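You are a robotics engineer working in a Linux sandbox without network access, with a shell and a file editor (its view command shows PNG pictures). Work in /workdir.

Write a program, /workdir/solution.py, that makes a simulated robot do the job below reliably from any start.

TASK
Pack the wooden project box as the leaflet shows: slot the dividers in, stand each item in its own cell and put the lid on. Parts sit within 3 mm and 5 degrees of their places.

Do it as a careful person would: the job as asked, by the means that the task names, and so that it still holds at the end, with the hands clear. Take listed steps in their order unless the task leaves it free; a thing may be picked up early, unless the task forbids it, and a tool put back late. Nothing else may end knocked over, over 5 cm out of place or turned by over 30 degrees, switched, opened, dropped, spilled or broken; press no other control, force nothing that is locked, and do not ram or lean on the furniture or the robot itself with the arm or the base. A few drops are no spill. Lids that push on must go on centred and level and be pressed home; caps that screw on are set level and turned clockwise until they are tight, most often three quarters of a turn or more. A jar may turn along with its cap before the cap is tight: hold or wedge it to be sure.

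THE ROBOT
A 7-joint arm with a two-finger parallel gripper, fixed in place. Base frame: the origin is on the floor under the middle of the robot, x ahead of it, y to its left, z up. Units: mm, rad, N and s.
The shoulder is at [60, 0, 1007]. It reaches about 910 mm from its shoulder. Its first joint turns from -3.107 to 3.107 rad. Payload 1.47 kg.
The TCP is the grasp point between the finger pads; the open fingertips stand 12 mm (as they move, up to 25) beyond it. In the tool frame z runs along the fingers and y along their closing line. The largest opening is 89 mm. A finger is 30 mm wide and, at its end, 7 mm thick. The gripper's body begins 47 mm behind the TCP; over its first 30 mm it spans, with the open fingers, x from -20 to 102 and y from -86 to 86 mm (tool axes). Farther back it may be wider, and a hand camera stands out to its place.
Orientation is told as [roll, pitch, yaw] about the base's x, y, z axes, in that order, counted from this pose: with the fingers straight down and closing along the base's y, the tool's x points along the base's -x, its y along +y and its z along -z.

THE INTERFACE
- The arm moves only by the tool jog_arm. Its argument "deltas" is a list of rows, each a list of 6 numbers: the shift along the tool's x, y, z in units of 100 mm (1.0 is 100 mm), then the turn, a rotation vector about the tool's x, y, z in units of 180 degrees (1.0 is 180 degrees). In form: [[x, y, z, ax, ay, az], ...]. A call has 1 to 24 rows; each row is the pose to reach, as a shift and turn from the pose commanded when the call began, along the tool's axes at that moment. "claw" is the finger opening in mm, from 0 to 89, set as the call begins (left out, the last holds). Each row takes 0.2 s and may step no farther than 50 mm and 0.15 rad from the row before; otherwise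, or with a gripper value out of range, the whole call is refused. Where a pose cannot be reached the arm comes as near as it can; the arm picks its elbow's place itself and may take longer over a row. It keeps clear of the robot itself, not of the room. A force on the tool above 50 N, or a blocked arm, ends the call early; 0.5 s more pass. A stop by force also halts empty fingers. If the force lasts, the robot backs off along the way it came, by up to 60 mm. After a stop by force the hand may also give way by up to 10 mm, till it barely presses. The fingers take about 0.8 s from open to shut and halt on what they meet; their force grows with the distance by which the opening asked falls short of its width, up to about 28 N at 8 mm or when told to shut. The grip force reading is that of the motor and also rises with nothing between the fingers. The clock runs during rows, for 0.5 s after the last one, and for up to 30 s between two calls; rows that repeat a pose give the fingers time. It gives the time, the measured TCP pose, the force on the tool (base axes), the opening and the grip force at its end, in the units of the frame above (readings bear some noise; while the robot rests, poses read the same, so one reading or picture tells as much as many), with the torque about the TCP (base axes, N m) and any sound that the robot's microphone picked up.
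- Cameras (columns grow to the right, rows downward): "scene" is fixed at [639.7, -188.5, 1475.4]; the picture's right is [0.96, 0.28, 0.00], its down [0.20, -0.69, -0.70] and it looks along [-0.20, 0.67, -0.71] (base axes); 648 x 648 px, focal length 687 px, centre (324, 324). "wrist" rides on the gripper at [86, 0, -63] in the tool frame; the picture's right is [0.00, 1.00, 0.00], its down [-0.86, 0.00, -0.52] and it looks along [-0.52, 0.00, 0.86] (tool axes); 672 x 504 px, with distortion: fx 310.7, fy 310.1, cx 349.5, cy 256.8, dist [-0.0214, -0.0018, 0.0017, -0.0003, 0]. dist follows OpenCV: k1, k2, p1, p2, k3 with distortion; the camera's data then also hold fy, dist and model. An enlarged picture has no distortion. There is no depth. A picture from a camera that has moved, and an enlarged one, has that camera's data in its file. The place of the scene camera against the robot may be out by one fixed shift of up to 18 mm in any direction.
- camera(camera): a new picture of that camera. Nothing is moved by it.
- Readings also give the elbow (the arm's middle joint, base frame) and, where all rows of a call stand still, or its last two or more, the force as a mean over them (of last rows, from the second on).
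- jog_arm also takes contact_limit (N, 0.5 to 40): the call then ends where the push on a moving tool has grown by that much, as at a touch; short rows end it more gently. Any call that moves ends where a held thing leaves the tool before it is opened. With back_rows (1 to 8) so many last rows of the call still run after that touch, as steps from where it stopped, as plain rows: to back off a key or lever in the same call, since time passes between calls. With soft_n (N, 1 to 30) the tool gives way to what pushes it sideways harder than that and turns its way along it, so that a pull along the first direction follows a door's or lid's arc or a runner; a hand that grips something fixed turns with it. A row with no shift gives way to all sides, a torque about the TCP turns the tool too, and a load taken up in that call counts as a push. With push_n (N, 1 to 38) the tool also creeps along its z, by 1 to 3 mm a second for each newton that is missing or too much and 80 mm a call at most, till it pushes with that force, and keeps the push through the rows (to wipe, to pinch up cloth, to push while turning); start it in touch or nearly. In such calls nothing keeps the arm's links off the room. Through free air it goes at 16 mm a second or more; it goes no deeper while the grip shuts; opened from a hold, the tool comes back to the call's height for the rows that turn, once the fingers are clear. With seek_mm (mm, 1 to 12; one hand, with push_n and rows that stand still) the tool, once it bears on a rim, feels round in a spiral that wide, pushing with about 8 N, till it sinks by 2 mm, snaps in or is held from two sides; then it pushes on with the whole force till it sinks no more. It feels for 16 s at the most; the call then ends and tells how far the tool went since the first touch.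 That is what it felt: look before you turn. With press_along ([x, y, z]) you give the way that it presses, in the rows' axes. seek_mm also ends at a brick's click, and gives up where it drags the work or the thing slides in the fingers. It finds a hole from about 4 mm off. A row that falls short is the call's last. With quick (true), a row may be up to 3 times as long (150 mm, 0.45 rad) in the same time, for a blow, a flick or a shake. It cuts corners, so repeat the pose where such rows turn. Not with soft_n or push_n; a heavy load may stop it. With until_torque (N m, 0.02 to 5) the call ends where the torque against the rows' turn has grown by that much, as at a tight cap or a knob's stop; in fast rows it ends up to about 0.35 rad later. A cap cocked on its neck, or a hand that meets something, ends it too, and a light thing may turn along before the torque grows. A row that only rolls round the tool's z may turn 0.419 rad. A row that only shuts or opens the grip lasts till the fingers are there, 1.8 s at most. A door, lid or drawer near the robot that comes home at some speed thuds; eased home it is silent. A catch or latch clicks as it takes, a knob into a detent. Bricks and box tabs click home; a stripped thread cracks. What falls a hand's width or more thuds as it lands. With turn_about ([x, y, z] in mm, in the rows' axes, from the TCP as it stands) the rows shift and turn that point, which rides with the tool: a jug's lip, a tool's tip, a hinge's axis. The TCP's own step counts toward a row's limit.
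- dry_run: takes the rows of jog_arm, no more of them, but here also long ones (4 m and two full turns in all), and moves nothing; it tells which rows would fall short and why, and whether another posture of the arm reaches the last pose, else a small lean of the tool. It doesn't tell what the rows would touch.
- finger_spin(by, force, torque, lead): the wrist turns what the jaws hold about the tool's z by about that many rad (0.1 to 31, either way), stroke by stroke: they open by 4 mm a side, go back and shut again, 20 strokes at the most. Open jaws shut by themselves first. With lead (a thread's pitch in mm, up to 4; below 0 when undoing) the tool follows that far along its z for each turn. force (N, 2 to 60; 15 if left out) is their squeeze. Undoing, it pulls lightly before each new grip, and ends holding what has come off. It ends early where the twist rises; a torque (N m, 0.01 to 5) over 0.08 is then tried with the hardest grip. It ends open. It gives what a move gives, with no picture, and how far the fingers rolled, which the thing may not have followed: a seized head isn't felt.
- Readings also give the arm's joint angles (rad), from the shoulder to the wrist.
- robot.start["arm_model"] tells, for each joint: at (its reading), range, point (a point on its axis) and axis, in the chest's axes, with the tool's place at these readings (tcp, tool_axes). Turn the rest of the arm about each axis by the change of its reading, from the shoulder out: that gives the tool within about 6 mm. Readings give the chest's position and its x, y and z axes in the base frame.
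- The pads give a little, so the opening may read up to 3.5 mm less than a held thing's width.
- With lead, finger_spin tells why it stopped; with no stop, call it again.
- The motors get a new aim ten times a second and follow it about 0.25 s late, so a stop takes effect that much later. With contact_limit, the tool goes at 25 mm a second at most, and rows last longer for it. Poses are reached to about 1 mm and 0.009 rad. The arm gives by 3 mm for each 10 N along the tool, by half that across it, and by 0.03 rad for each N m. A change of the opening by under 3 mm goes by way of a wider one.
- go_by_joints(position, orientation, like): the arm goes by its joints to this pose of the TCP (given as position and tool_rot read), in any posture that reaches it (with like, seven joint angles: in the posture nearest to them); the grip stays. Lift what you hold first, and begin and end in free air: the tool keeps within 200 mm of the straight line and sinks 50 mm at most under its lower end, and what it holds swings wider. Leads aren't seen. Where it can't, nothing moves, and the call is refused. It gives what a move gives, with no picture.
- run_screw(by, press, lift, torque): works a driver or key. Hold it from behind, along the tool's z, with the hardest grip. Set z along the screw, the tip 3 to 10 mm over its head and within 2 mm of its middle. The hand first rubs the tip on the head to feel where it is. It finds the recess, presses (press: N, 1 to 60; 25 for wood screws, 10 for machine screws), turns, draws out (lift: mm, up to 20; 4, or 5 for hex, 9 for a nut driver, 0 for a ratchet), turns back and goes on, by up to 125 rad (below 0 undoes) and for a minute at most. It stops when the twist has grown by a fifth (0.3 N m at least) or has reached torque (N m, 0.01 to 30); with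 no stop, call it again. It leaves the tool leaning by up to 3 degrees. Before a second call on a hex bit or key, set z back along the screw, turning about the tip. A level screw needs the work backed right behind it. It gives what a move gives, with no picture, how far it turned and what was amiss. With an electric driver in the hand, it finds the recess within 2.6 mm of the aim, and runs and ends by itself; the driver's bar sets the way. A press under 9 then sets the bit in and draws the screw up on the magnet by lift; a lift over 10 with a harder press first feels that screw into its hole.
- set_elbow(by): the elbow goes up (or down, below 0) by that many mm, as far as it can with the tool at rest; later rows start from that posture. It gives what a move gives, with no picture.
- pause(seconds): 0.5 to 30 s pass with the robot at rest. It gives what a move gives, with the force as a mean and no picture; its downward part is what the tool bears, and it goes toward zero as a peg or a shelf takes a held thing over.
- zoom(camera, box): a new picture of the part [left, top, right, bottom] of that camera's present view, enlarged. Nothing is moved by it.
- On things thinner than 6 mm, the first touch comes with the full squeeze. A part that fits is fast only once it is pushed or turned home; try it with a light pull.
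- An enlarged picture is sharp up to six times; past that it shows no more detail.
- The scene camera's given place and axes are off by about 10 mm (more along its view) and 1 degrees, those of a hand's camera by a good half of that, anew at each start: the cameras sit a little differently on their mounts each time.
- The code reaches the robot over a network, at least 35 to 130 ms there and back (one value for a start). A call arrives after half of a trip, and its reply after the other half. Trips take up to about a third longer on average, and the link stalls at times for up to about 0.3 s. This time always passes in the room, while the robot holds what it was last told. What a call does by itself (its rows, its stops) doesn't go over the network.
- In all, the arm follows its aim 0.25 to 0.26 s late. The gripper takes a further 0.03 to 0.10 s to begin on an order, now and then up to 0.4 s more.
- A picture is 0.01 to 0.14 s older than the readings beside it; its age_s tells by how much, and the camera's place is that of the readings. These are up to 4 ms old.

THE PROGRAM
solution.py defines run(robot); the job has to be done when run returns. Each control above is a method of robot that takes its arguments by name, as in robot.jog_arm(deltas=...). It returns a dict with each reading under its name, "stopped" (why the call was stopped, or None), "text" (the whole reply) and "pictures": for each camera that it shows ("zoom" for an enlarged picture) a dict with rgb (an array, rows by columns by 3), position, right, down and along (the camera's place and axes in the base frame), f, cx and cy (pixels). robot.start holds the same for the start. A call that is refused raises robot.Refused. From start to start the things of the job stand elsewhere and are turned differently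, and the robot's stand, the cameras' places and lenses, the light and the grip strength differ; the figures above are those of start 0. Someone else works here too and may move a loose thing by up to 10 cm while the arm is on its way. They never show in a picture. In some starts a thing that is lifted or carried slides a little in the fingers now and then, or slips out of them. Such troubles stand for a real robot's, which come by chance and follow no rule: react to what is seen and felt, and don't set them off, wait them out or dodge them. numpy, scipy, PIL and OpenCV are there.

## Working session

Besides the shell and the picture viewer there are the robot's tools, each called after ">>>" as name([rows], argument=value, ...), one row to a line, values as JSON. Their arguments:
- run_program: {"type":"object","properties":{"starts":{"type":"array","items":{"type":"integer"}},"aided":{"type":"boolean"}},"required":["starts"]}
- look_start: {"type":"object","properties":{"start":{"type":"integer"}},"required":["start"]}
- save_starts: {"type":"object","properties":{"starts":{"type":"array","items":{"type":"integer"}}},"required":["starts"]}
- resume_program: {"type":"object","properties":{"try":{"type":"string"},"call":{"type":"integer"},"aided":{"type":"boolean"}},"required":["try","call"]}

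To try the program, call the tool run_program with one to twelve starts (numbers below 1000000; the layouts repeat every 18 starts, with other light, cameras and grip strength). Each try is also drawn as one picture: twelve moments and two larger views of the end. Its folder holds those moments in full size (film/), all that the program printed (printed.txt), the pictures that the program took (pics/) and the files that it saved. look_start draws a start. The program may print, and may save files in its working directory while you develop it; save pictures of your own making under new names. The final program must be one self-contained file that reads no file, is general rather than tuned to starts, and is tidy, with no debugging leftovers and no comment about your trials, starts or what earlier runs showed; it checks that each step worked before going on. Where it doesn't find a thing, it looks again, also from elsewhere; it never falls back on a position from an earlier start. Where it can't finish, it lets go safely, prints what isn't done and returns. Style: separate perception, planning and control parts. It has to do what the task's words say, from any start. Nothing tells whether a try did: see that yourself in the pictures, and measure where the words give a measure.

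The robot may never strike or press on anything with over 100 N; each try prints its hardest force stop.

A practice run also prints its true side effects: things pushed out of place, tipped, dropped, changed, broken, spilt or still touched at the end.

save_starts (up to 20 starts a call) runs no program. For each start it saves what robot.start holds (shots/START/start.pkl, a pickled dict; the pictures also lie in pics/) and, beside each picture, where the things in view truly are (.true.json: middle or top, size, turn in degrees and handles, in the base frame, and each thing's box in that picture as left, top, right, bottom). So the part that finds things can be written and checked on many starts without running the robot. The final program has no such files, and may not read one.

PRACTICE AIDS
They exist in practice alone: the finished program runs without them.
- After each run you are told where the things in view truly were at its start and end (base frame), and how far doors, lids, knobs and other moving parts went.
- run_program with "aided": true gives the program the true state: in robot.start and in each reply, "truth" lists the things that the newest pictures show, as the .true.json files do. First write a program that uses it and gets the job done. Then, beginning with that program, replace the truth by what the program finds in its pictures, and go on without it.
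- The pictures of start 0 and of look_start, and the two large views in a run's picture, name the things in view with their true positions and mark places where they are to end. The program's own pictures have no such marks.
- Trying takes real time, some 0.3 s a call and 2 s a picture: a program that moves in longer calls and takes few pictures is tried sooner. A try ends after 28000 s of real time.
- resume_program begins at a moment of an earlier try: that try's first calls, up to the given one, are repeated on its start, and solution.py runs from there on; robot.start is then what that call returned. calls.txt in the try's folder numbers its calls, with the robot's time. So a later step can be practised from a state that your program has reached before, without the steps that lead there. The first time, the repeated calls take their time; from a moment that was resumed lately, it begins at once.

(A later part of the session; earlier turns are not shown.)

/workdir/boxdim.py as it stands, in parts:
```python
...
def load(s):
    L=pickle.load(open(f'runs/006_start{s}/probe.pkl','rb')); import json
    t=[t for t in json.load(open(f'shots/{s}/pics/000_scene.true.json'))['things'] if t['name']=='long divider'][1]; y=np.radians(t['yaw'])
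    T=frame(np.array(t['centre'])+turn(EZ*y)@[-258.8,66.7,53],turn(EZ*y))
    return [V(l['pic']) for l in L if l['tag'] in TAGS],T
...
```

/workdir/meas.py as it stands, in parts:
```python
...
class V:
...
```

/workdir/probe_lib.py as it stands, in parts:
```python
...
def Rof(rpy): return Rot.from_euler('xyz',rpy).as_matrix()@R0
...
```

```bash
cd /workdir && cat probe_lib.py && cat meas.py && cat boxdim.py && cat solution.py | tail -80
```

```text
import numpy as np, pickle, time
from scipy.spatial.transform import Rotation as Rot
from scipy.optimize import least_squares
R0=np.diag([-1.,1,-1]); Z=np.array([0,0,1.])
def LOG(*a): print(*a,file=open('log.txt','a'))
def Rof(rpy): return Rot.from_euler('xyz',rpy).as_matrix()@R0
def Rz(a): return Rot.from_rotvec([0,0,a]).as_matrix()
def down(yaw,pitch=0,roll=0): return Rz(yaw)@Rot.from_euler('xy',[roll,pitch]).as_matrix()@R0
class Arm:
    def __init__(s,robot):
        s.r=robot; s.last=robot.start; s.p=np.array(robot.start['position']); s.R=Rof(robot.start['tool_rot']); s.log=[]; s.m=robot.start['arm_model']; s.ch=np.array(robot.start['chest position'])
    def fk(s,q):
        m=s.m; p=np.array(m['tcp']); R=np.array(m['tool_axes']).T
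        for i in range(6,-1,-1):
            ax=np.array(m['axis'][i]); T=Rot.from_rotvec(ax/np.linalg.norm(ax)*(q[i]-m['at'][i])).as_matrix()
            p=T@(p-m['point'][i])+m['point'][i]; R=T@R
        return p+s.ch,R
    def go(s,p,R=None,step=45,**kw):
        p=np.array(p,float); R=s.R if R is None else R
        rv=Rot.from_matrix(s.R.T@R).as_rotvec()
        n=int(max(1,np.ceil(np.linalg.norm(p-s.p)/step),np.ceil(np.linalg.norm(rv)/0.14)))
        poses=[(s.p+(p-s.p)*k/n,s.R@Rot.from_rotvec(rv*k/n).as_matrix()) for k in range(1,n+1)]
        poses+=[poses[-1]]*kw.pop('hold',1)
        for i in range(0,len(poses),24):
            ch=poses[i:i+24]
            rows=[list(s.R.T@(a-s.p)/100)+list(Rot.from_matrix(s.R.T@b).as_rotvec()/np.pi) for a,b in ch]
            t=time.time()
            s.last=s.r.jog_arm(deltas=rows,**kw); s.p,s.R=ch[-1]
            s.show('jog')
            if s.last['stopped'] or 'short' in s.last['text']:
                LOG(s.last['text']); s.p=np.array(s.last['position']); s.R=Rof(s.last['tool_rot']); break
        return s.last
    def show(s,w):
        fp,fR=s.fk(s.last['joint angles'])
        LOG(w,s.last['time_s'],np.round(np.array(s.last['position'])-s.p,1),np.round(1000*Rot.from_matrix(Rof(s.last['tool_rot'])@s.R.T).as_rotvec()),s.last['joint angles'],'fk',np.round(fp-s.last['position'],1),s.last['force'],s.last['opening'])
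    def wait(s,t):
        s.last=s.r.pause(seconds=t); s.show('  pause')
    def joints(s,p,R,like):
        s.last=s.r.go_by_joints(position=list(p),orientation=list(Rot.from_matrix(R@R0).as_euler('xyz')),like=list(like)); s.p=np.array(p,float); s.R=R; s.show('gbj')
    def pic(s,cam='wrist',box=None,wait=1.0):
        if wait: s.wait(wait)
        r=s.r.camera(camera=cam) if box is None else s.r.zoom(camera=cam,box=box)
        p=list(r['pictures'].values())[0]
        s.log.append(dict(pic=dict(p),cam=cam,box=box,pos=s.last['position'],rot=s.last['tool_rot'],opening=s.last['opening'],cmd=(s.p,s.R),q=s.last['joint angles'],truth=r.get('truth')))
        return r
    def scene_at(s,X,h):
        P=s.r.start['pictures']['scene']; d=X-P['position']; u=P['cx']+P['f']*(d@P['right'])/(d@P['along']); v=P['cy']+P['f']*(d@P['down'])/(d@P['along'])
        u=np.clip(u,h,648-h); v=np.clip(v,h,648-h)
        return s.pic('scene',[int(u-h),int(v-h),int(u+h),int(v+h)],wait=0)
MOUNT=np.array([86,0.1,-63.]); 
def head(psi,tilt=0,tdir=0):
    return Rot.from_rotvec(tilt*np.array([np.sin(tdir),-np.cos(tdir),0])).as_matrix()@down(psi+np.pi)
def ik(a,p,R):
    az=np.arctan2(p[1],p[0]-60); psi=np.arctan2(R[1,0],R[0,0])
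    def f(x):
        P,Q=a.fk([x[0],x[1],0,*x[2:]]); return np.r_[P-p,200*Rot.from_matrix(Q@R.T).as_rotvec()]
    r=least_squares(f,[az,.3,1.5,0,1.3,(az-psi+np.pi)%(2*np.pi)-np.pi]); x=r.x
    return [x[0],x[1],0,*x[2:]],np.abs(r.fun).max()
def view(a,target,dist,R,box=(0,0,672,504)):
    al=R@np.array([-.517,0,.856]); p=target-al*dist-R@MOUNT
    q,e=ik(a,p,R); LOG('view',np.round(p),np.round(q,2),round(e,1))
    if e>1: return
    a.go(p,R); a.pic(box=list(box),wait=.5)
def frame(robot):
    t=[t for t in robot.start['truth'] if t['name']=='long divider'][1]; y=np.radians(t['yaw'])+np.pi/2
    fw=np.array([np.cos(y),np.sin(y),0]); lf=np.cross(Z,fw); c=np.array(t['centre'])+66.7*fw+258.8*lf; c[2]=0
    return c,y,fw,lf
def unfold(a,c):
    az=np.arctan2(c[1],c[0]-60); p=np.array([60+430*np.cos(az),430*np.sin(az),1100]); R=head(az)
    a.joints(p,R,ik(a,p,R)[0]); return az
def view2(a,tag,target,dist,psi,tilt=0,tdir=None,box=(0,0,672,504)):
    az=np.arctan2(target[1],target[0]-60)
    for extra in np.arange(0,.9,.1):
        R=Rot.from_rotvec(extra*np.array([np.sin(az),-np.cos(az),0])).as_matrix()@head(psi,tilt,psi if tdir is None else tdir)
        al=R@np.array([-.517,0,.856]); p=target-al*dist-R@MOUNT
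        q,e=ik(a,p,R)
        if e<1 and q[3]>.7: break
    else: return
    LOG('view',tag,np.round(p),np.round(q,2),extra)
    a.go(p+2*Z,R,hold=0); a.go(p,R,step=1); a.pic(box=list(box),wait=0); a.log[-1]['tag']=tag
    if abs(a.last['joint angles'][2])>.5: a.last=a.r.set_elbow(by=100); a.show('elbow')
import pickle,sys,cv2,numpy as np
from probe_lib import *
np.set_printoptions(suppress=True,linewidth=200,precision=2)
class V:
    def __init__(s,p):
        s.rgb=p['rgb']; s.f=p['f']; s.c=np.array([p['cx'],p['cy']])-.5; s.C0=np.array(p['position']); s.R0=Rot.from_matrix(np.array([p['right'],p['down'],p['along']]).T).as_matrix(); s.set(np.zeros(6))
    def set(s,x): s.C=s.C0+s.R0@x[:3]; s.R=s.R0@Rot.from_rotvec(x[3:6]/100).as_matrix()
    def proj(s,X): d=(X-s.C)@s.R; return d[...,:2]/d[...,2:]*s.f+s.c
    def ray(s,uv): uv=np.array(uv,float); d=np.concatenate([(uv-s.c)/s.f,np.ones(uv.shape[:-1]+(1,))],-1)@s.R.T; return d/np.linalg.norm(d,axis=-1,keepdims=True)
    def rect(s,o,ex,ey,xr,yr,k):
        x,y=np.meshgrid(np.arange(xr[0],xr[1],1/k),np.arange(yr[1],yr[0],-1/k)); uv=s.proj(o+x[...,None]*ex+y[...,None]*ey).astype(np.float32)
        return cv2.remap(s.rgb,uv[...,0],uv[...,1],cv2.INTER_CUBIC)
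def calib(Vs):
    sift=cv2.SIFT_create(contrastThreshold=0.02,enable_precise_upscale=True); F=[]
    for v in Vs:
        g=cv2.cvtColor(v.rgb,7); m=cv2.erode((cv2.morphologyEx((g<45).astype(np.uint8),cv2.MORPH_OPEN,np.ones((15,15)))==0).astype(np.uint8),np.ones((21,21)))
        k,d=sift.detectAndCompute(g,m); F.append(((np.array([q.pt for q in k])-v.c)/v.f,d))
    bf=cv2.BFMatcher(); M=[]
    for i in range(len(Vs)):
      for j in range(i):
        if np.linalg.norm(Vs[i].C0-Vs[j].C0)<20: continue
        for a,b in bf.knnMatch(F[i][1],F[j][1],k=2):
            if a.distance<0.7*b.distance: M.append((i,j,*F[i][0][a.queryIdx],1,*F[j][0][a.trainIdx],1))
    M=np.array(M); I=M[:,0].astype(int); J=M[:,1].astype(int)
    P=np.array([v.C0 for v in Vs]); RR=np.array([v.R0 for v in Vs])
    def res(x):
        C=P+RR@x[:3]; R=RR@Rot.from_rotvec(x[3:6]/100).as_matrix()
        a=np.einsum('nij,nj->ni',R[I],M[:,2:5]); b=np.einsum('nij,nj->ni',R[J],M[:,5:8]); t=C[J]-C[I]
        return 310*np.einsum('ni,ni->n',np.cross(a,b),t)/np.sqrt((np.cross(t,a)**2).sum(1)+(np.cross(t,b)**2).sum(1))
    x=np.zeros(6)
    for s in (3,1,.3): x=least_squares(res,x,loss='cauchy',f_scale=s).x
    print(len(M),x,np.median(abs(res(x))))
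    return x
def tri(obs):
    A=np.zeros((3,3));b=np.zeros(3)
    for v,uv in obs: d=v.ray(uv); Q=np.eye(3)-np.outer(d,d); A+=Q; b+=Q@v.C
    return np.linalg.solve(A,b)
exec(open('src/00_head.py').read())
import pickle,sys
np.set_printoptions(suppress=True,linewidth=200,precision=2)
from meas import V
OPP=np.array([[.33,.34,.33],[1,-1,0],[.35,.35,-.7]],np.float32)
def seg(a,b,step=4):
    a=np.array(a,float);b=np.array(b,float);n=max(1,int(round(np.linalg.norm(b-a)/step))); return a+(b-a)*((np.arange(n)+.5)/n)[:,None],np.tile(unit(b-a),(n,1))
names='ox oy ix iy px py gw depth sx sy'.split(); D0=np.array([112.5,83.5,104.5,75.5,53,25.7,2.35,66,107.5,78.5])
def model(D):
    ox,oy,ix,iy,px,py,gw,dp,sx,sy=D; out=[]
    def add(a,b,n,bright,kind,face):
        t=((np.arange(n)+.5)/n)[:,None]; a=np.array(a,float); b=np.array(b,float)
        out.append(np.c_[a+(b-a)*t,np.tile(unit(b-a),(n,1)),np.tile(bright,(n,1)),np.full(n,kind),np.tile(face,(n,1))])
    for n,o,i,s,w,G in ((EX,ox,ix,sx,iy,(-py,py)),(-EX,ox,ix,sx,iy,(-py,py)),(EY,oy,iy,sy,ix,(-px,0,px)),(-EY,oy,iy,sy,ix,(-px,0,px))):
        t=np.cross(EZ,n)
        add(n*o-t*w,n*o+t*w,30,0*n,0,n); add(n*i-t*w,n*i+t*w,30,n+EZ*0,1,n); add(n*i-t*w-dp*EZ,n*i+t*w-dp*EZ,30,-n,2,n); add(n*s-t*w,n*s+t*w,30,0*n,4,n)
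        for g in G:
            for k in (-1,1): add(n*i+t*(g+k*gw)-2*EZ,n*i+t*(g+k*gw)-60*EZ,12,k*t,3,n)
    return np.vstack(out)
def load(s):
    L=pickle.load(open(f'runs/006_start{s}/probe.pkl','rb')); import json
    t=[t for t in json.load(open(f'shots/{s}/pics/000_scene.true.json'))['things'] if t['name']=='long divider'][1]; y=np.radians(t['yaw'])
    T=frame(np.array(t['centre'])+turn(EZ*y)@[-258.8,66.7,53],turn(EZ*y))
    return [V(l['pic']) for l in L if l['tag'] in TAGS],T
def fit(Vs,T,D,freeD,kinds):
    x=np.zeros(6); J=np.zeros((len(Vs),6))
    for v in Vs: v.F=cv2.GaussianBlur(np.log(v.rgb.astype(np.float32)+60)@OPP.T,(0,0),.7)
    for reach in (6,4,2,1.2,.8,.8,.8):
        M=model(D); dM=np.stack([(model(D+e*.01)-M)[:,:3]/.01 for e in np.eye(len(D))],-1); A=[];b=[];K=[]
        for iv,v in enumerate(Vs):
            v.set(x+J[iv]); eye=to_local(T,v.C); P=M[:,:3]; top=P+(eye-P)*(P[:,2]/(P[:,2]-eye[2]))[:,None]
            ok=(M[:,9]==0)|(M[:,9]==4)|((abs(top[:,0])<D[2]+.01)&(abs(top[:,1])<D[3]+.01)&(((P-eye)*M[:,10:]).sum(1)>25))
            X=to_world(T,P); uv=v.proj(X); ok&=(uv>8).all(1)&(uv<[664,498]).all(1)&np.isin(M[:,9],kinds if reach<2 else (1,2,3))
            if ok.sum()<5: continue
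            X=X[ok]; t=M[ok,3:6]@T[:3,:3].T; m=unit(np.cross(X-v.C,t)); pol=np.sign((m*(M[ok,6:9]@T[:3,:3].T)).sum(1))
            s=np.linspace(-reach,reach,41); px=np.linalg.norm(X-v.C,axis=1)[:,None,None]/v.f
            def samp(o):
                u=v.proj(X[:,None]+m[:,None]*(s[None,:,None]+o*px)).astype(np.float32); return cv2.remap(v.F,u[...,0],u[...,1],cv2.INTER_CUBIC)
            g=samp(1)-samp(-1); S=np.where(pol[:,None]!=0,g[...,0]*pol[:,None],np.linalg.norm(g,axis=-1)); S=np.where(M[ok,9:10]==4,(np.minimum(samp(2),samp(-2))-samp(0))[...,0],S)
            k=(S*np.exp(-.5*(s/reach)**2*(reach>1))).argmax(1); good=(k>0)&(k<40)&(S.max(1)>.03)
            B=np.zeros((len(X),10+len(D)+6*len(Vs))); B[:,:3]=m; B[:,3]=np.cross(X-T[:3,3],m)[:,2]/100; B[:,4:7]=-m@v.R; B[:,7:10]=-np.cross(X-v.C,m)@v.R/100
            B[:,10:10+len(D)]=np.einsum('ni,nij->nj',m@T[:3,:3],dM[ok]); B[:,10+len(D)+6*iv:][:,:6]=B[:,4:10]
            A.append(B[good]); b.append(s[k][good]); K.append(M[ok,9][good])
        A=np.vstack(A); b=np.concatenate(b); K=np.concatenate(K)
        sig=np.r_[[50]*4,[5]*3,[1]*3,[3 if freeD and reach<3 else 1e-3]*len(D),np.tile([JP]*3+[JR]*3,len(Vs))]; cur=np.r_[np.zeros(4),x,np.zeros(len(D)),J.ravel()]
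        d=np.zeros(A.shape[1])
        for it in range(8):
            w=1/(1+((A@d-b)/(reach/5))**2)/.15**2; d=np.linalg.solve(A.T@(A*w[:,None])+np.diag(1/sig**2),A.T@(w*b)-cur/sig**2)
        T=frame(T[:3,3]+d[:3],turn(EZ*d[3]/100)@T[:3,:3]); x=x+d[4:10]; D=D+d[10:10+len(D)]; J+=d[10+len(D):].reshape(-1,6)
    r=A@d-b
    print(T[:3,3],round(np.degrees(bearing(T[:,0])),3),x,D if freeD else '',[round(float(np.median(abs(r[K==k]))),2) for k in kinds],J[:,:3].std().round(2),J[:,3:].std().round(3))
    return T,x
if __name__=='__main__':
    L=pickle.load(open('runs/005_start0/probe.pkl','rb'))[1:23]
    print(names)
    fit([V(l['pic']) for l in L],frame([482.2,473.2,820],turn(-EZ*np.pi/4)),D0,1,(0,1,2,3,4))
    for s in (3,6,8,10,13,17): fit(*load(s),D0,1,(0,1,2,3,4))
    def go(s,p,R=None,step=45,**kw):
        p=np.array(p,float); R=s.R if R is None else R
        rv=Rot.from_matrix(s.R.T@R).as_rotvec()
        n=int(max(1,np.ceil(np.linalg.norm(p-s.p)/step),np.ceil(np.linalg.norm(rv)/0.14)))
        poses=[(s.p+(p-s.p)*k/n,s.R@Rot.from_rotvec(rv*k/n).as_matrix()) for k in range(1,n+1)]
        poses+=[poses[-1]]*kw.pop('hold',1)
        for i in range(0,len(poses),24):
            ch=poses[i:i+24]
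            rows=[list(s.R.T@(a-s.p)/100)+list(Rot.from_matrix(s.R.T@b).as_rotvec()/np.pi) for a,b in ch]
            t=time.time()
            s.last=s.r.jog_arm(deltas=rows,**kw); s.p,s.R=ch[-1]
            s.show('jog')
            if s.last['stopped'] or 'short' in s.last['text']:
                LOG(s.last['text']); s.p=np.array(s.last['position']); s.R=Rof(s.last['tool_rot']); break
        return s.last
    def show(s,w):
        fp,fR=s.fk(s.last['joint angles'])
        LOG(w,s.last['time_s'],np.round(np.array(s.last['position'])-s.p,1),np.round(1000*Rot.from_matrix(Rof(s.last['tool_rot'])@s.R.T).as_rotvec()),s.last['joint angles'],'fk',np.round(fp-s.last['position'],1),s.last['force'],s.last['opening'])
    def wait(s,t):
        s.last=s.r.pause(seconds=t); s.show('  pause')
    def joints(s,p,R,like):
        s.last=s.r.go_by_joints(position=list(p),orientation=list(Rot.from_matrix(R@R0).as_euler('xyz')),like=list(like)); s.p=np.array(p,float); s.R=R; s.show('gbj')
    def pic(s,cam='wrist',box=None,wait=1.0):
        if wait: s.wait(wait)
        r=s.r.camera(camera=cam) if box is None else s.r.zoom(camera=cam,box=box)
        p=list(r['pictures'].values())[0]
        s.log.append(dict(pic=dict(p),cam=cam,box=box,pos=s.last['position'],rot=s.last['tool_rot'],opening=s.last['opening'],cmd=(s.p,s.R),q=s.last['joint angles'],truth=r.get('truth')))
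        return r
    def scene_at(s,X,h):
        P=s.r.start['pictures']['scene']; d=X-P['position']; u=P['cx']+P['f']*(d@P['right'])/(d@P['along']); v=P['cy']+P['f']*(d@P['down'])/(d@P['along'])
        u=np.clip(u,h,648-h); v=np.clip(v,h,648-h)
        return s.pic('scene',[int(u-h),int(v-h),int(u+h),int(v+h)],wait=0)
MOUNT=np.array([86,0.1,-63.]); 
def head(psi,tilt=0,tdir=0):
    return Rot.from_rotvec(tilt*np.array([np.sin(tdir),-np.cos(tdir),0])).as_matrix()@down(psi+np.pi)
def ik(a,p,R):
    az=np.arctan2(p[1],p[0]-60); psi=np.arctan2(R[1,0],R[0,0])
    def f(x):
        P,Q=a.fk([x[0],x[1],0,*x[2:]]); return np.r_[P-p,200*Rot.from_matrix(Q@R.T).as_rotvec()]
    r=least_squares(f,[az,.3,1.5,0,1.3,(az-psi+np.pi)%(2*np.pi)-np.pi]); x=r.x
    return [x[0],x[1],0,*x[2:]],np.abs(r.fun).max()
def view(a,target,dist,R,box=(0,0,672,504)):
    al=R@np.array([-.517,0,.856]); p=target-al*dist-R@MOUNT
    q,e=ik(a,p,R); LOG('view',np.round(p),np.round(q,2),round(e,1))
    if e>1: return
    a.go(p,R); a.pic(box=list(box),wait=.5)
def frame(robot):
    t=[t for t in robot.start['truth'] if t['name']=='long divider'][1]; y=np.radians(t['yaw'])+np.pi/2
    fw=np.array([np.cos(y),np.sin(y),0]); lf=np.cross(Z,fw); c=np.array(t['centre'])+66.7*fw+258.8*lf; c[2]=0
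    return c,y,fw,lf
def unfold(a,c):
    az=np.arctan2(c[1],c[0]-60); p=np.array([60+430*np.cos(az),430*np.sin(az),1100]); R=head(az)
    a.joints(p,R,ik(a,p,R)[0]); return az
def view2(a,tag,target,dist,psi,tilt=0,tdir=None,box=(0,0,672,504)):
    az=np.arctan2(target[1],target[0]-60)
    for extra in np.arange(0,.9,.1):
        R=Rot.from_rotvec(extra*np.array([np.sin(az),-np.cos(az),0])).as_matrix()@head(psi,tilt,psi if tdir is None else tdir)
        al=R@np.array([-.517,0,.856]); p=target-al*dist-R@MOUNT
        q,e=ik(a,p,R)
        if e<1 and q[3]>.7: break
    else: return
    LOG('view',tag,np.round(p),np.round(q,2),extra)
    a.go(p+2*Z,R,hold=0); a.go(p,R,step=1); a.pic(box=list(box),wait=0); a.log[-1]['tag']=tag
    if abs(a.last['joint angles'][2])>.5: a.last=a.r.set_elbow(by=100); a.show('elbow')
def run(robot):
    a=Arm(robot); c,y,fw,lf=frame(robot); az=unfold(a,c); B=c+800*Z; h=np.pi/2
    view2(a,'over',B,430,az,.35)
    bx=(110,30,590,390)
    for psi,t in ((y+h,0),(y+h,.5),(y,.6),(y,.15),(y-h,.5),(y-h,0)): view2(a,'box',B,260,psi,t,box=bx)
    Rk=c-129*fw-259*lf+770*Z
    view2(a,'rack',Rk,260,y-h,.4,box=bx); view2(a,'rack',Rk,260,y,.3,box=bx)
    Ld=c+140*fw-270*lf+760*Z
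    view2(a,'lid',Ld,330,y-.5,.55,box=bx); view2(a,'lid',Ld,330,y-h,.3,box=bx)
    view2(a,'items',c-140*fw+50*lf+760*Z,340,y,.4); view2(a,'items',c-130*fw+280*lf+760*Z,340,y,.4);  view2(a,'items',c-20*fw+290*lf+760*Z,360,y+.5,.6); view2(a,'items',c-100*fw+200*lf+760*Z,360,y+h,.3)
    T=[t for t in robot.start['truth'] if 'divider' not in t['name']]
    for i in sorted(range(len(T)),key=lambda i:-np.dot(T[i]['centre'],lf)):
        X=np.array(T[i]['centre']); z=np.arctan2(X[1],X[0]-60)
        view2(a,f'close{i}',X,200,z+(0 if X@fw-c@fw>-50 else .6*(i%3-1)),box=(200,130,500,355))
    a.go(a.p+80*Z)
    pickle.dump(a.log,open('probe.pkl','wb'))
```

View /workdir/start0/pics/000_scene.png

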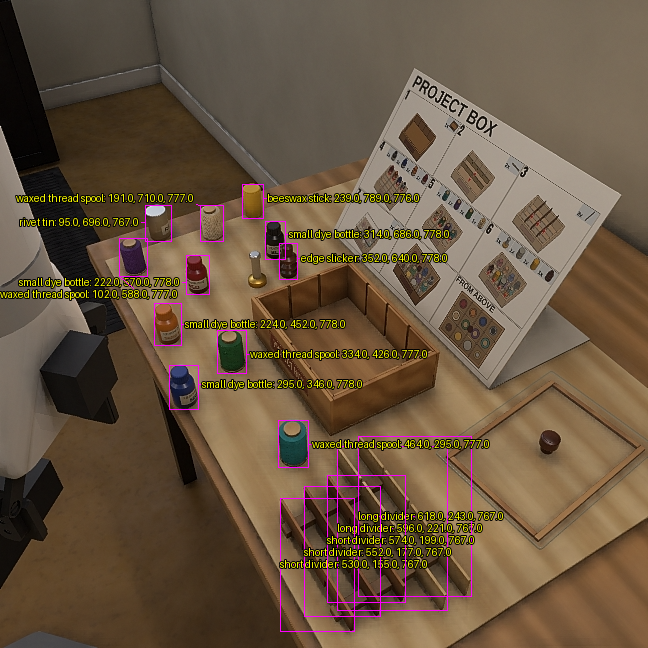

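```bash
cd /workdir && cat tile.py && cat > d.py <<'E'
import pickle,cv2,numpy as np,sys
s=sys.argv[1]; tags=sys.argv[2].split(','); nc=int(sys.argv[3]); sc=float(sys.argv[4])
L=pickle.load(open(f'runs/006_start{s}/probe.pkl','rb'))
I=[cv2.resize(l['pic']['rgb'],(int(672*sc),int(504*sc)),interpolation=cv2.INTER_AREA) for l in L if any(l['tag'].startswith(t) for t in tags)]
while len(I)%nc: I.append(I[0]*0)
cv2.imwrite('v/a.png',np.vstack([np.hstack(I[i:i+nc]) for i in range(0,len(I),nc)])[...,::-1])
E
python3 d.py 3 over,box,rack,lid,items 4 0.7; cat shots/3/pics/000_scene.true.json | head -c 1500; cat runs/006_start3/calls.txt | head -10
```

```text
import sys,cv2,numpy as np
out=sys.argv[1]; n=int(sys.argv[2]); sc=float(sys.argv[3]); fs=sys.argv[4:]
ims=[cv2.imread(f) for f in fs]
h=max(i.shape[0] for i in ims); w=max(i.shape[1] for i in ims)
r=[]
for f,i in zip(fs,ims):
    c=np.zeros((h,w,3),np.uint8); c[:i.shape[0],:i.shape[1]]=i
    c=cv2.resize(c,None,fx=sc,fy=sc,interpolation=cv2.INTER_AREA if sc<1 else cv2.INTER_CUBIC)
    cv2.putText(c,f.split('/')[-1][:-4],(4,14),0,0.45,(0,255,0),1); r.append(c)
while len(r)%n: r.append(np.zeros_like(r[0]))
cv2.imwrite(out,np.vstack([np.hstack(r[i:i+n]) for i in range(0,len(r),n)]))
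{"time_s": 0.0, "things": [{"name": "long divider", "centre": [667.0, 9.0, 767.0], "size": [214.0, 3.0, 36.0], "yaw": -45.0, "tilt": 0, "foot_top_z": [749.0, 785.0], "box": [334, 153, 376, 244]}, {"name": "long divider", "centre": [689.0, 31.0, 767.0], "size": [214.0, 3.0, 36.0], "yaw": -45.0, "tilt": 0, "foot_top_z": [749.0, 785.0], "box": [318, 148, 361, 237]}, {"name": "short divider", "centre": [601.0, -57.0, 767.0], "size": [156.0, 3.0, 36.0], "yaw": -45.0, "tilt": 0, "foot_top_z": [749.0, 785.0], "box": [389, 176, 419, 248]}, {"name": "short divider", "centre": [623.0, -35.0, 767.0], "size": [156.0, 3.0, 36.0], "yaw": -45.0, "tilt": 0, "foot_top_z": [749.0, 785.0], "box": [372, 171, 403, 243]}, {"name": "short divider", "centre": [645.0, -13.0, 767.0], "size": [156.0, 3.0, 36.0], "yaw": -45.0, "tilt": 0, "foot_top_z": [749.0, 785.0], "box": [356, 167, 387, 238]}, {"name": "small dye bottle", "centre": [362.0, 270.0, 778.0], "size": [33.0, 33.0, 59.0], "yaw": 151.0, "tilt": 0, "foot_top_z": [749.0, 808.0], "box": [273, 361, 296, 395]}, {"name": "small dye bottle", "centre": [154.0, 498.0, 755.0], "size": [33.0, 33.0, 59.0], "yaw": -134.0, "tilt": 92, "foot_top_z": [731.0, 780.0], "box": [159, 552, 200, 606]}, {"name": "small dye bottle", "centre": [220.0, 349.0, 778.0], "size": [33.0, 33.0, 59.0], "yaw": -128.0, "tilt": 0, "foot_top_z": [749.0, 808.0], "box": [257, 466, 282, 501]}, {"name": "small dye bottle", "centre": [372.0, 431.0, 778.0], "size": [33.0, 33.0, 59.0], 1 3.7 s go_by_joints
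2 5.2 s jog_arm
3 6.4 s jog_arm
4 6.5 s zoom
5 10.1 s jog_arm
6 11.3 s jog_arm
7 11.4 s zoom
8 13.0 s jog_arm
9 14.3 s jog_arm
10 14.4 s zoom
```

View /workdir/v/a.png

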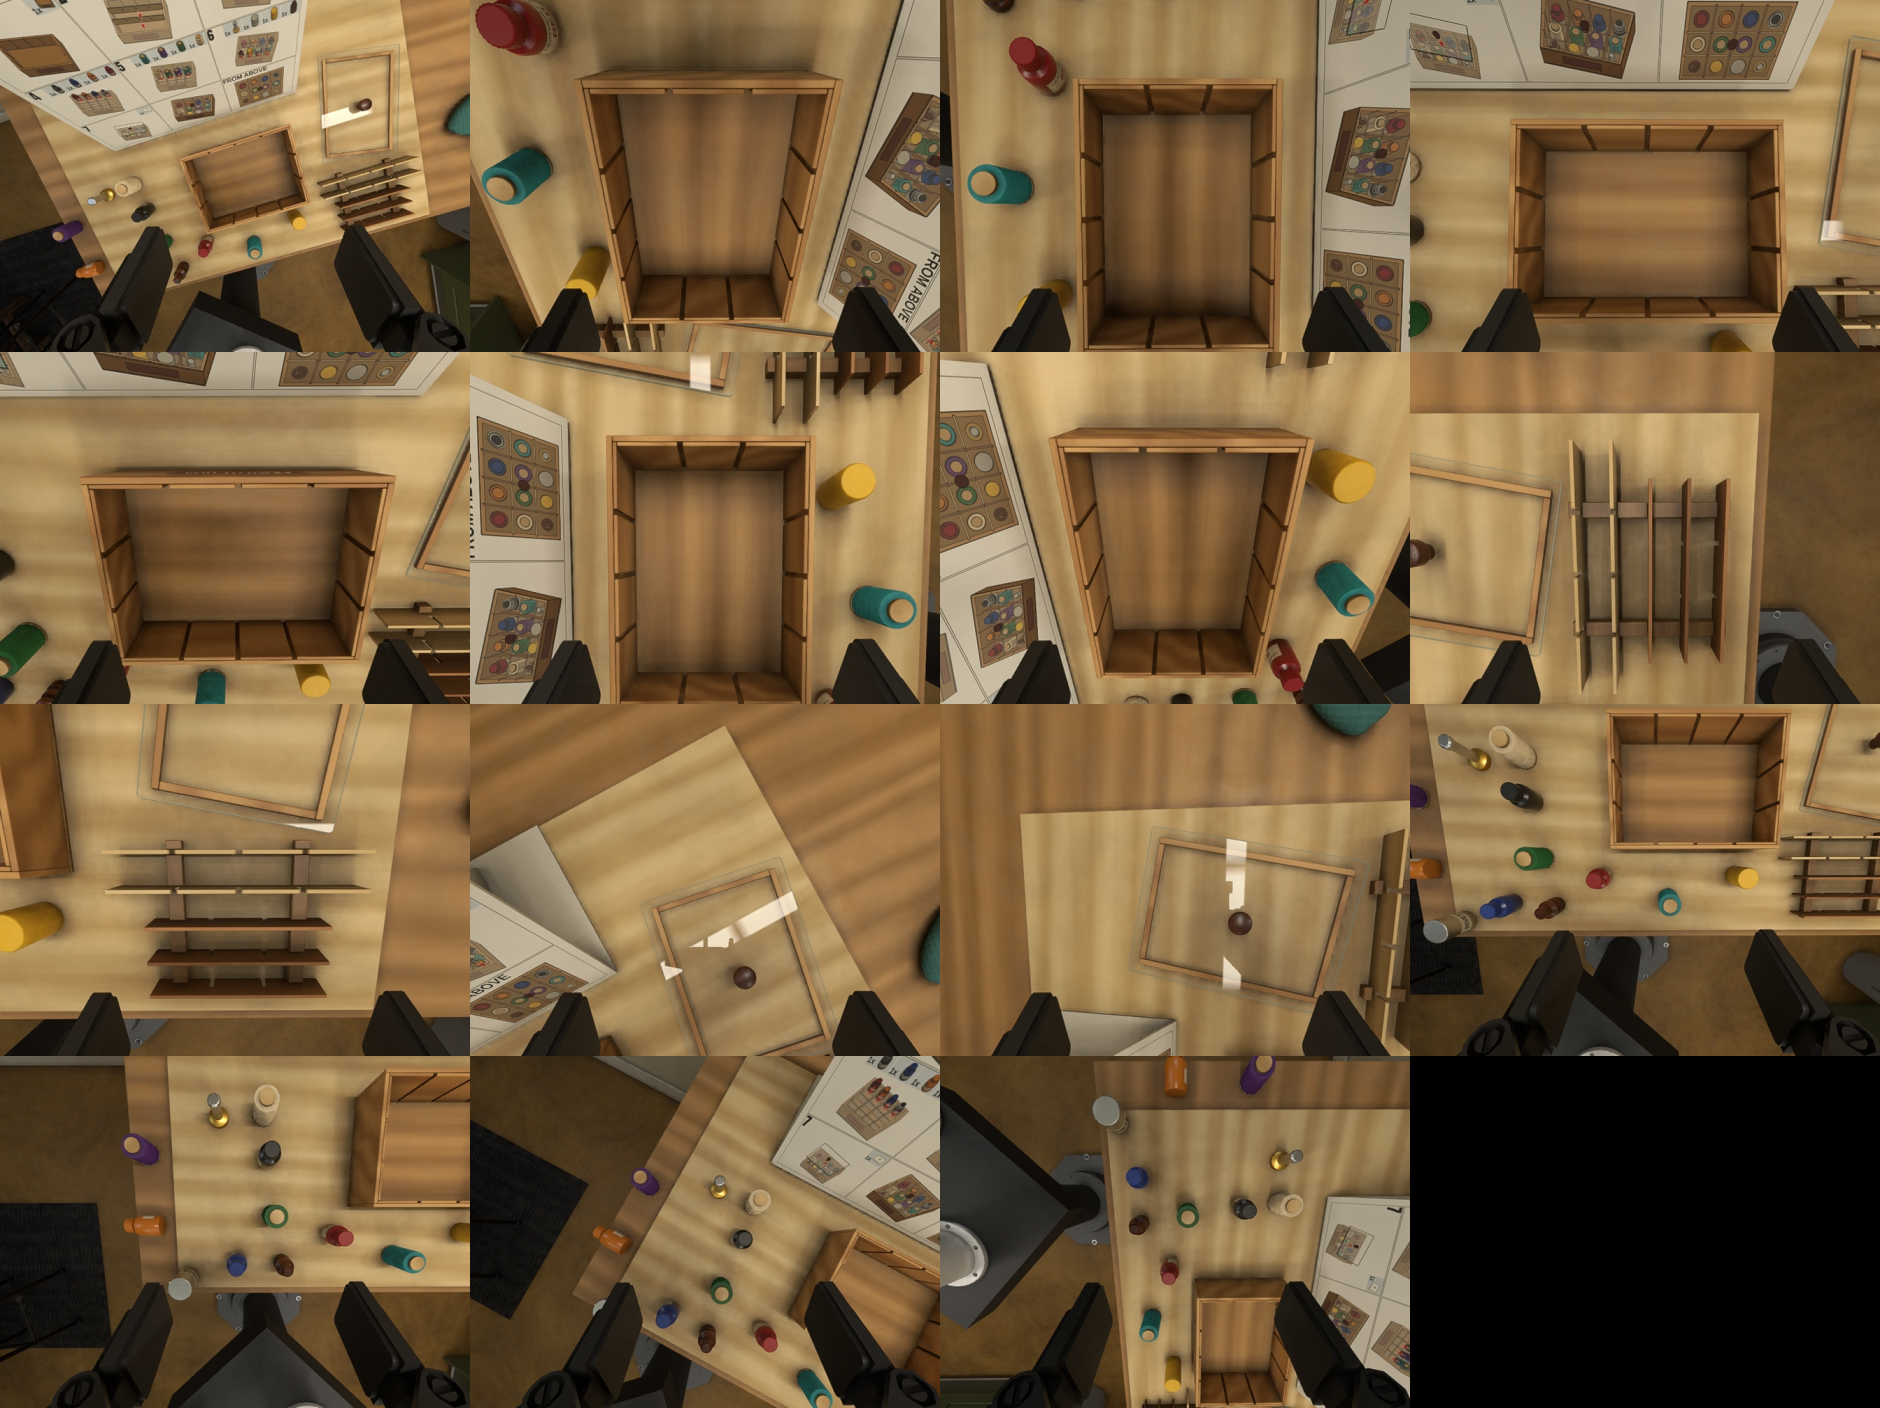

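View /workdir/v/sc1.png

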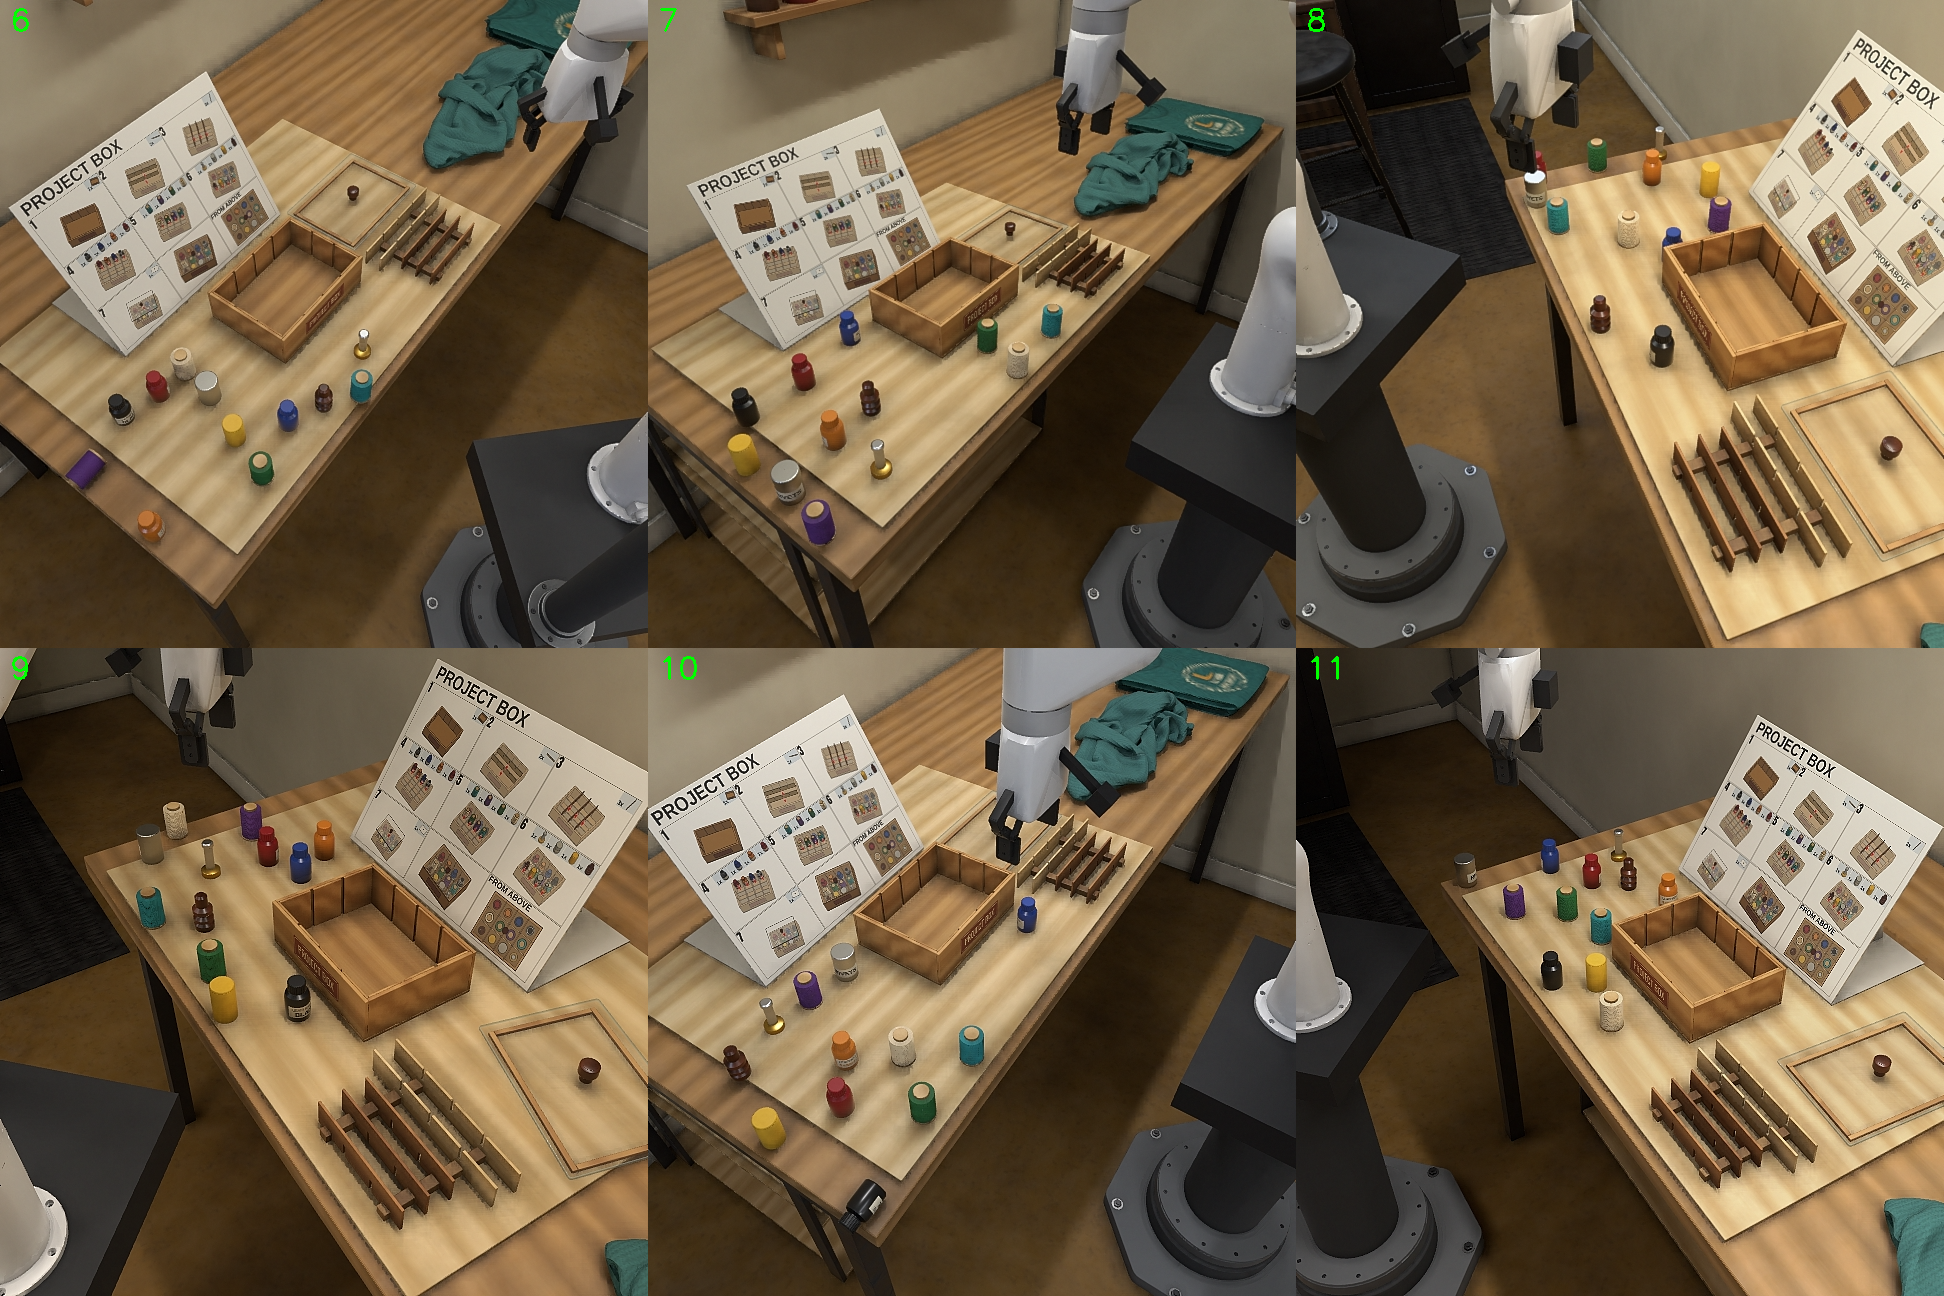

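```bash
cd /workdir && cat > k.py <<'E'
from meas import *
L=pickle.load(open('runs/004_start0/probe.pkl','rb'))
out=[]
for i,l in enumerate(L):
    if l['cam']=='scene':
        v=V(l['pic']); R=Rof(l['rot']); p=np.array(l['pos']); print(i,l['opening'],(v.C-p)@R,l['box'])
        out.append(cv2.resize(l['pic']['rgb'],(480,480)))
while len(out)%4: out.append(out[0]*0)
cv2.imwrite('v/a.png',np.vstack([np.hstack(out[i:i+4]) for i in range(0,len(out),4)])[...,::-1])
S=pickle.load(open('shots/0/start.pkl','rb')); print(S['arm_model']); print(S.keys()); print({k:v for k,v in S['pictures']['scene'].items() if k!='rgb'})
for s in range(18):
    S=pickle.load(open(f'shots/{s}/start.pkl','rb')); print(s,S['chest position'],S['position'],S['arm_model']['point'][1],np.round(S['pictures']['scene']['position']),S['pictures']['scene']['f'])
E
python3 k.py
```

```text
0 89.1 [-249.1 -217.1 -397.7] [290, 292, 390, 392]
1 89.1 [-249.1 -217.1 -397.7] [417, 191, 517, 291]
2 89.1 [-249.1 -217.1 -397.7] [499, 381, 599, 481]
3 89.1 [-249.1 -217.1 -397.7] [243, 227, 283, 267]
4 89.1 [-249.1 -217.1 -397.7] [303, 455, 423, 575]
28 89.1 [ 605.64   29.23 -109.86] [189, 143, 529, 483]
30 39.9 [ 605.64   29.23 -109.86] [189, 143, 529, 483]
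32 20.0 [ 605.64   29.23 -109.86] [189, 143, 529, 483]
34 0.0 [ 605.64   29.23 -109.86] [189, 143, 529, 483]
35 0.0 [  27.93 -607.61 -111.23] [189, 143, 529, 483]
36 89.0 [  27.93 -607.61 -111.23] [189, 143, 529, 483]
{'at': [1.30044, -0.84334, -0.77248, 2.14955, -0.5503, 1.65492, -2.46737], 'range': [[-3.05433, 3.05433], [-2.02458, 2.05949], [-3.05433, 3.05433], [-0.05236, 3.15905], [-3.05433, 3.05433], [-1.65806, 3.10669], [-3.05433, 3.05433]], 'point': [[60.0, 0.0, 0.0], [60.0, 0.0, 0.0], [1.5, -210.9, 194.8], [43.5, -196.6, 222.9], [331.2, -18.7, 317.5], [331.2, -18.7, 317.5], [390.5, 28.7, 220.5]], 'axis': [[0.0, 0.0, 1.0], [-0.9637, 0.2671, 0.0], [-0.1995, -0.7197, 0.665], [-0.5662, 0.6385, 0.5212], [0.7786, 0.6219, 0.084], [-0.6241, 0.7814, 0.0], [0.0, 0.0, -1.0]], 'slides': [False, False, False, False, False, False, False], 'tcp': [390.5, 28.7, 70.7], 'tool_axes': [[-1.0, 0.0002, 0.0], [0.0002, 1.0, 0.0], [0.0, 0.0, -1.0]]}
dict_keys(['stopped', 'text', 'time_s', 'position', 'tool_rot', 'force', 'torque', 'opening', 'grasp_force', 'joint angles', 'elbow', 'chest position', 'chest axes', 'pictures', 'arm_model'])
{'position': array([ 639.7, -188.5, 1475.4]), 'right': array([0.96, 0.28, 0.  ]), 'down': array([ 0.2 , -0.69, -0.7 ]), 'along': array([-0.2 ,  0.67, -0.71]), 'f': 686.8, 'cx': 324.0, 'cy': 324.0, 'age_s': 0.068}
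0 [0.0, 0.0, 1007.1] [390.6, 28.6, 1077.7] [60.0, 0.0, 0.0] [ 640. -188. 1475.] 686.8
1 [0.1, -0.0, 1006.9] [378.6, 99.9, 1117.0] [60.0, 0.0, 0.0] [ 264.  806. 1608.] 704.2
2 [-0.0, 0.1, 1007.0] [76.7, 359.7, 1028.7] [60.0, 0.0, 0.0] [ 409. -431. 1921.] 890.2
3 [0.1, -0.1, 1007.0] [401.5, -35.7, 1052.4] [60.0, 0.0, 0.0] [ -68.  432. 1624.] 644.8
4 [0.1, 0.1, 1006.9] [416.4, 201.9, 1042.4] [60.0, 0.0, 0.0] [-219.  358. 1660.] 768.8
5 [0.0, -0.1, 1007.0] [456.3, 78.0, 1007.7] [60.0, 0.0, 0.0] [-609.  807. 1736.] 890.2
6 [0.1, 0.0, 1006.8] [507.5, 37.0, 1041.1] [60.0, 0.0, 0.0] [-227.  511. 1674.] 637.7
7 [0.1, -0.0, 1007.0] [406.8, 1.1, 1075.5] [60.0, 0.0, 0.0] [  12.  810. 1442.] 584.7
8 [0.2, -0.0, 1006.9] [398.2, 123.1, 1071.6] [60.0, 0.0, 0.0] [ 775. -463. 1523.] 721.1
9 [-0.0, 0.2, 1006.9] [132.6, 507.6, 1044.3] [60.0, 0.0, 0.0] [ 470. -294. 1490.] 782.2
10 [0.2, 0.2, 1007.0] [450.9, 173.4, 1022.7] [60.0, 0.0, 0.0] [ 137.  783. 1532.] 644.2
11 [0.1, 0.1, 1006.8] [374.2, 166.2, 1109.0] [60.0, 0.0, 0.0] [ 781. -835. 1661.] 876.0
12 [0.0, 0.1, 1007.1] [426.3, 321.6, 1035.8] [60.0, 0.0, 0.0] [ 414. -329. 1526.] 755.5
13 [0.2, 0.0, 1006.8] [375.4, 111.1, 1075.8] [60.0, 0.0, 0.0] [-304.  531. 1637.] 652.0
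14 [-0.1, 0.1, 1006.9] [442.1, 136.8, 1009.8] [60.0, 0.0, 0.0] [  -7. 1484. 1838.] 890.2
15 [-0.1, 0.0, 1007.0] [276.1, 442.8, 1024.4] [60.0, 0.0, 0.0] [ 470. -625. 1635.] 890.2
16 [0.0, 0.0, 1007.0] [147.1, 420.8, 1081.1] [60.0, 0.0, 0.0] [ 585. -226. 1374.] 694.3
17 [0.1, -0.0, 1007.0] [406.4, 221.1, 1048.4] [60.0, 0.0, 0.0] [-252.  631. 1599.] 712.5
```

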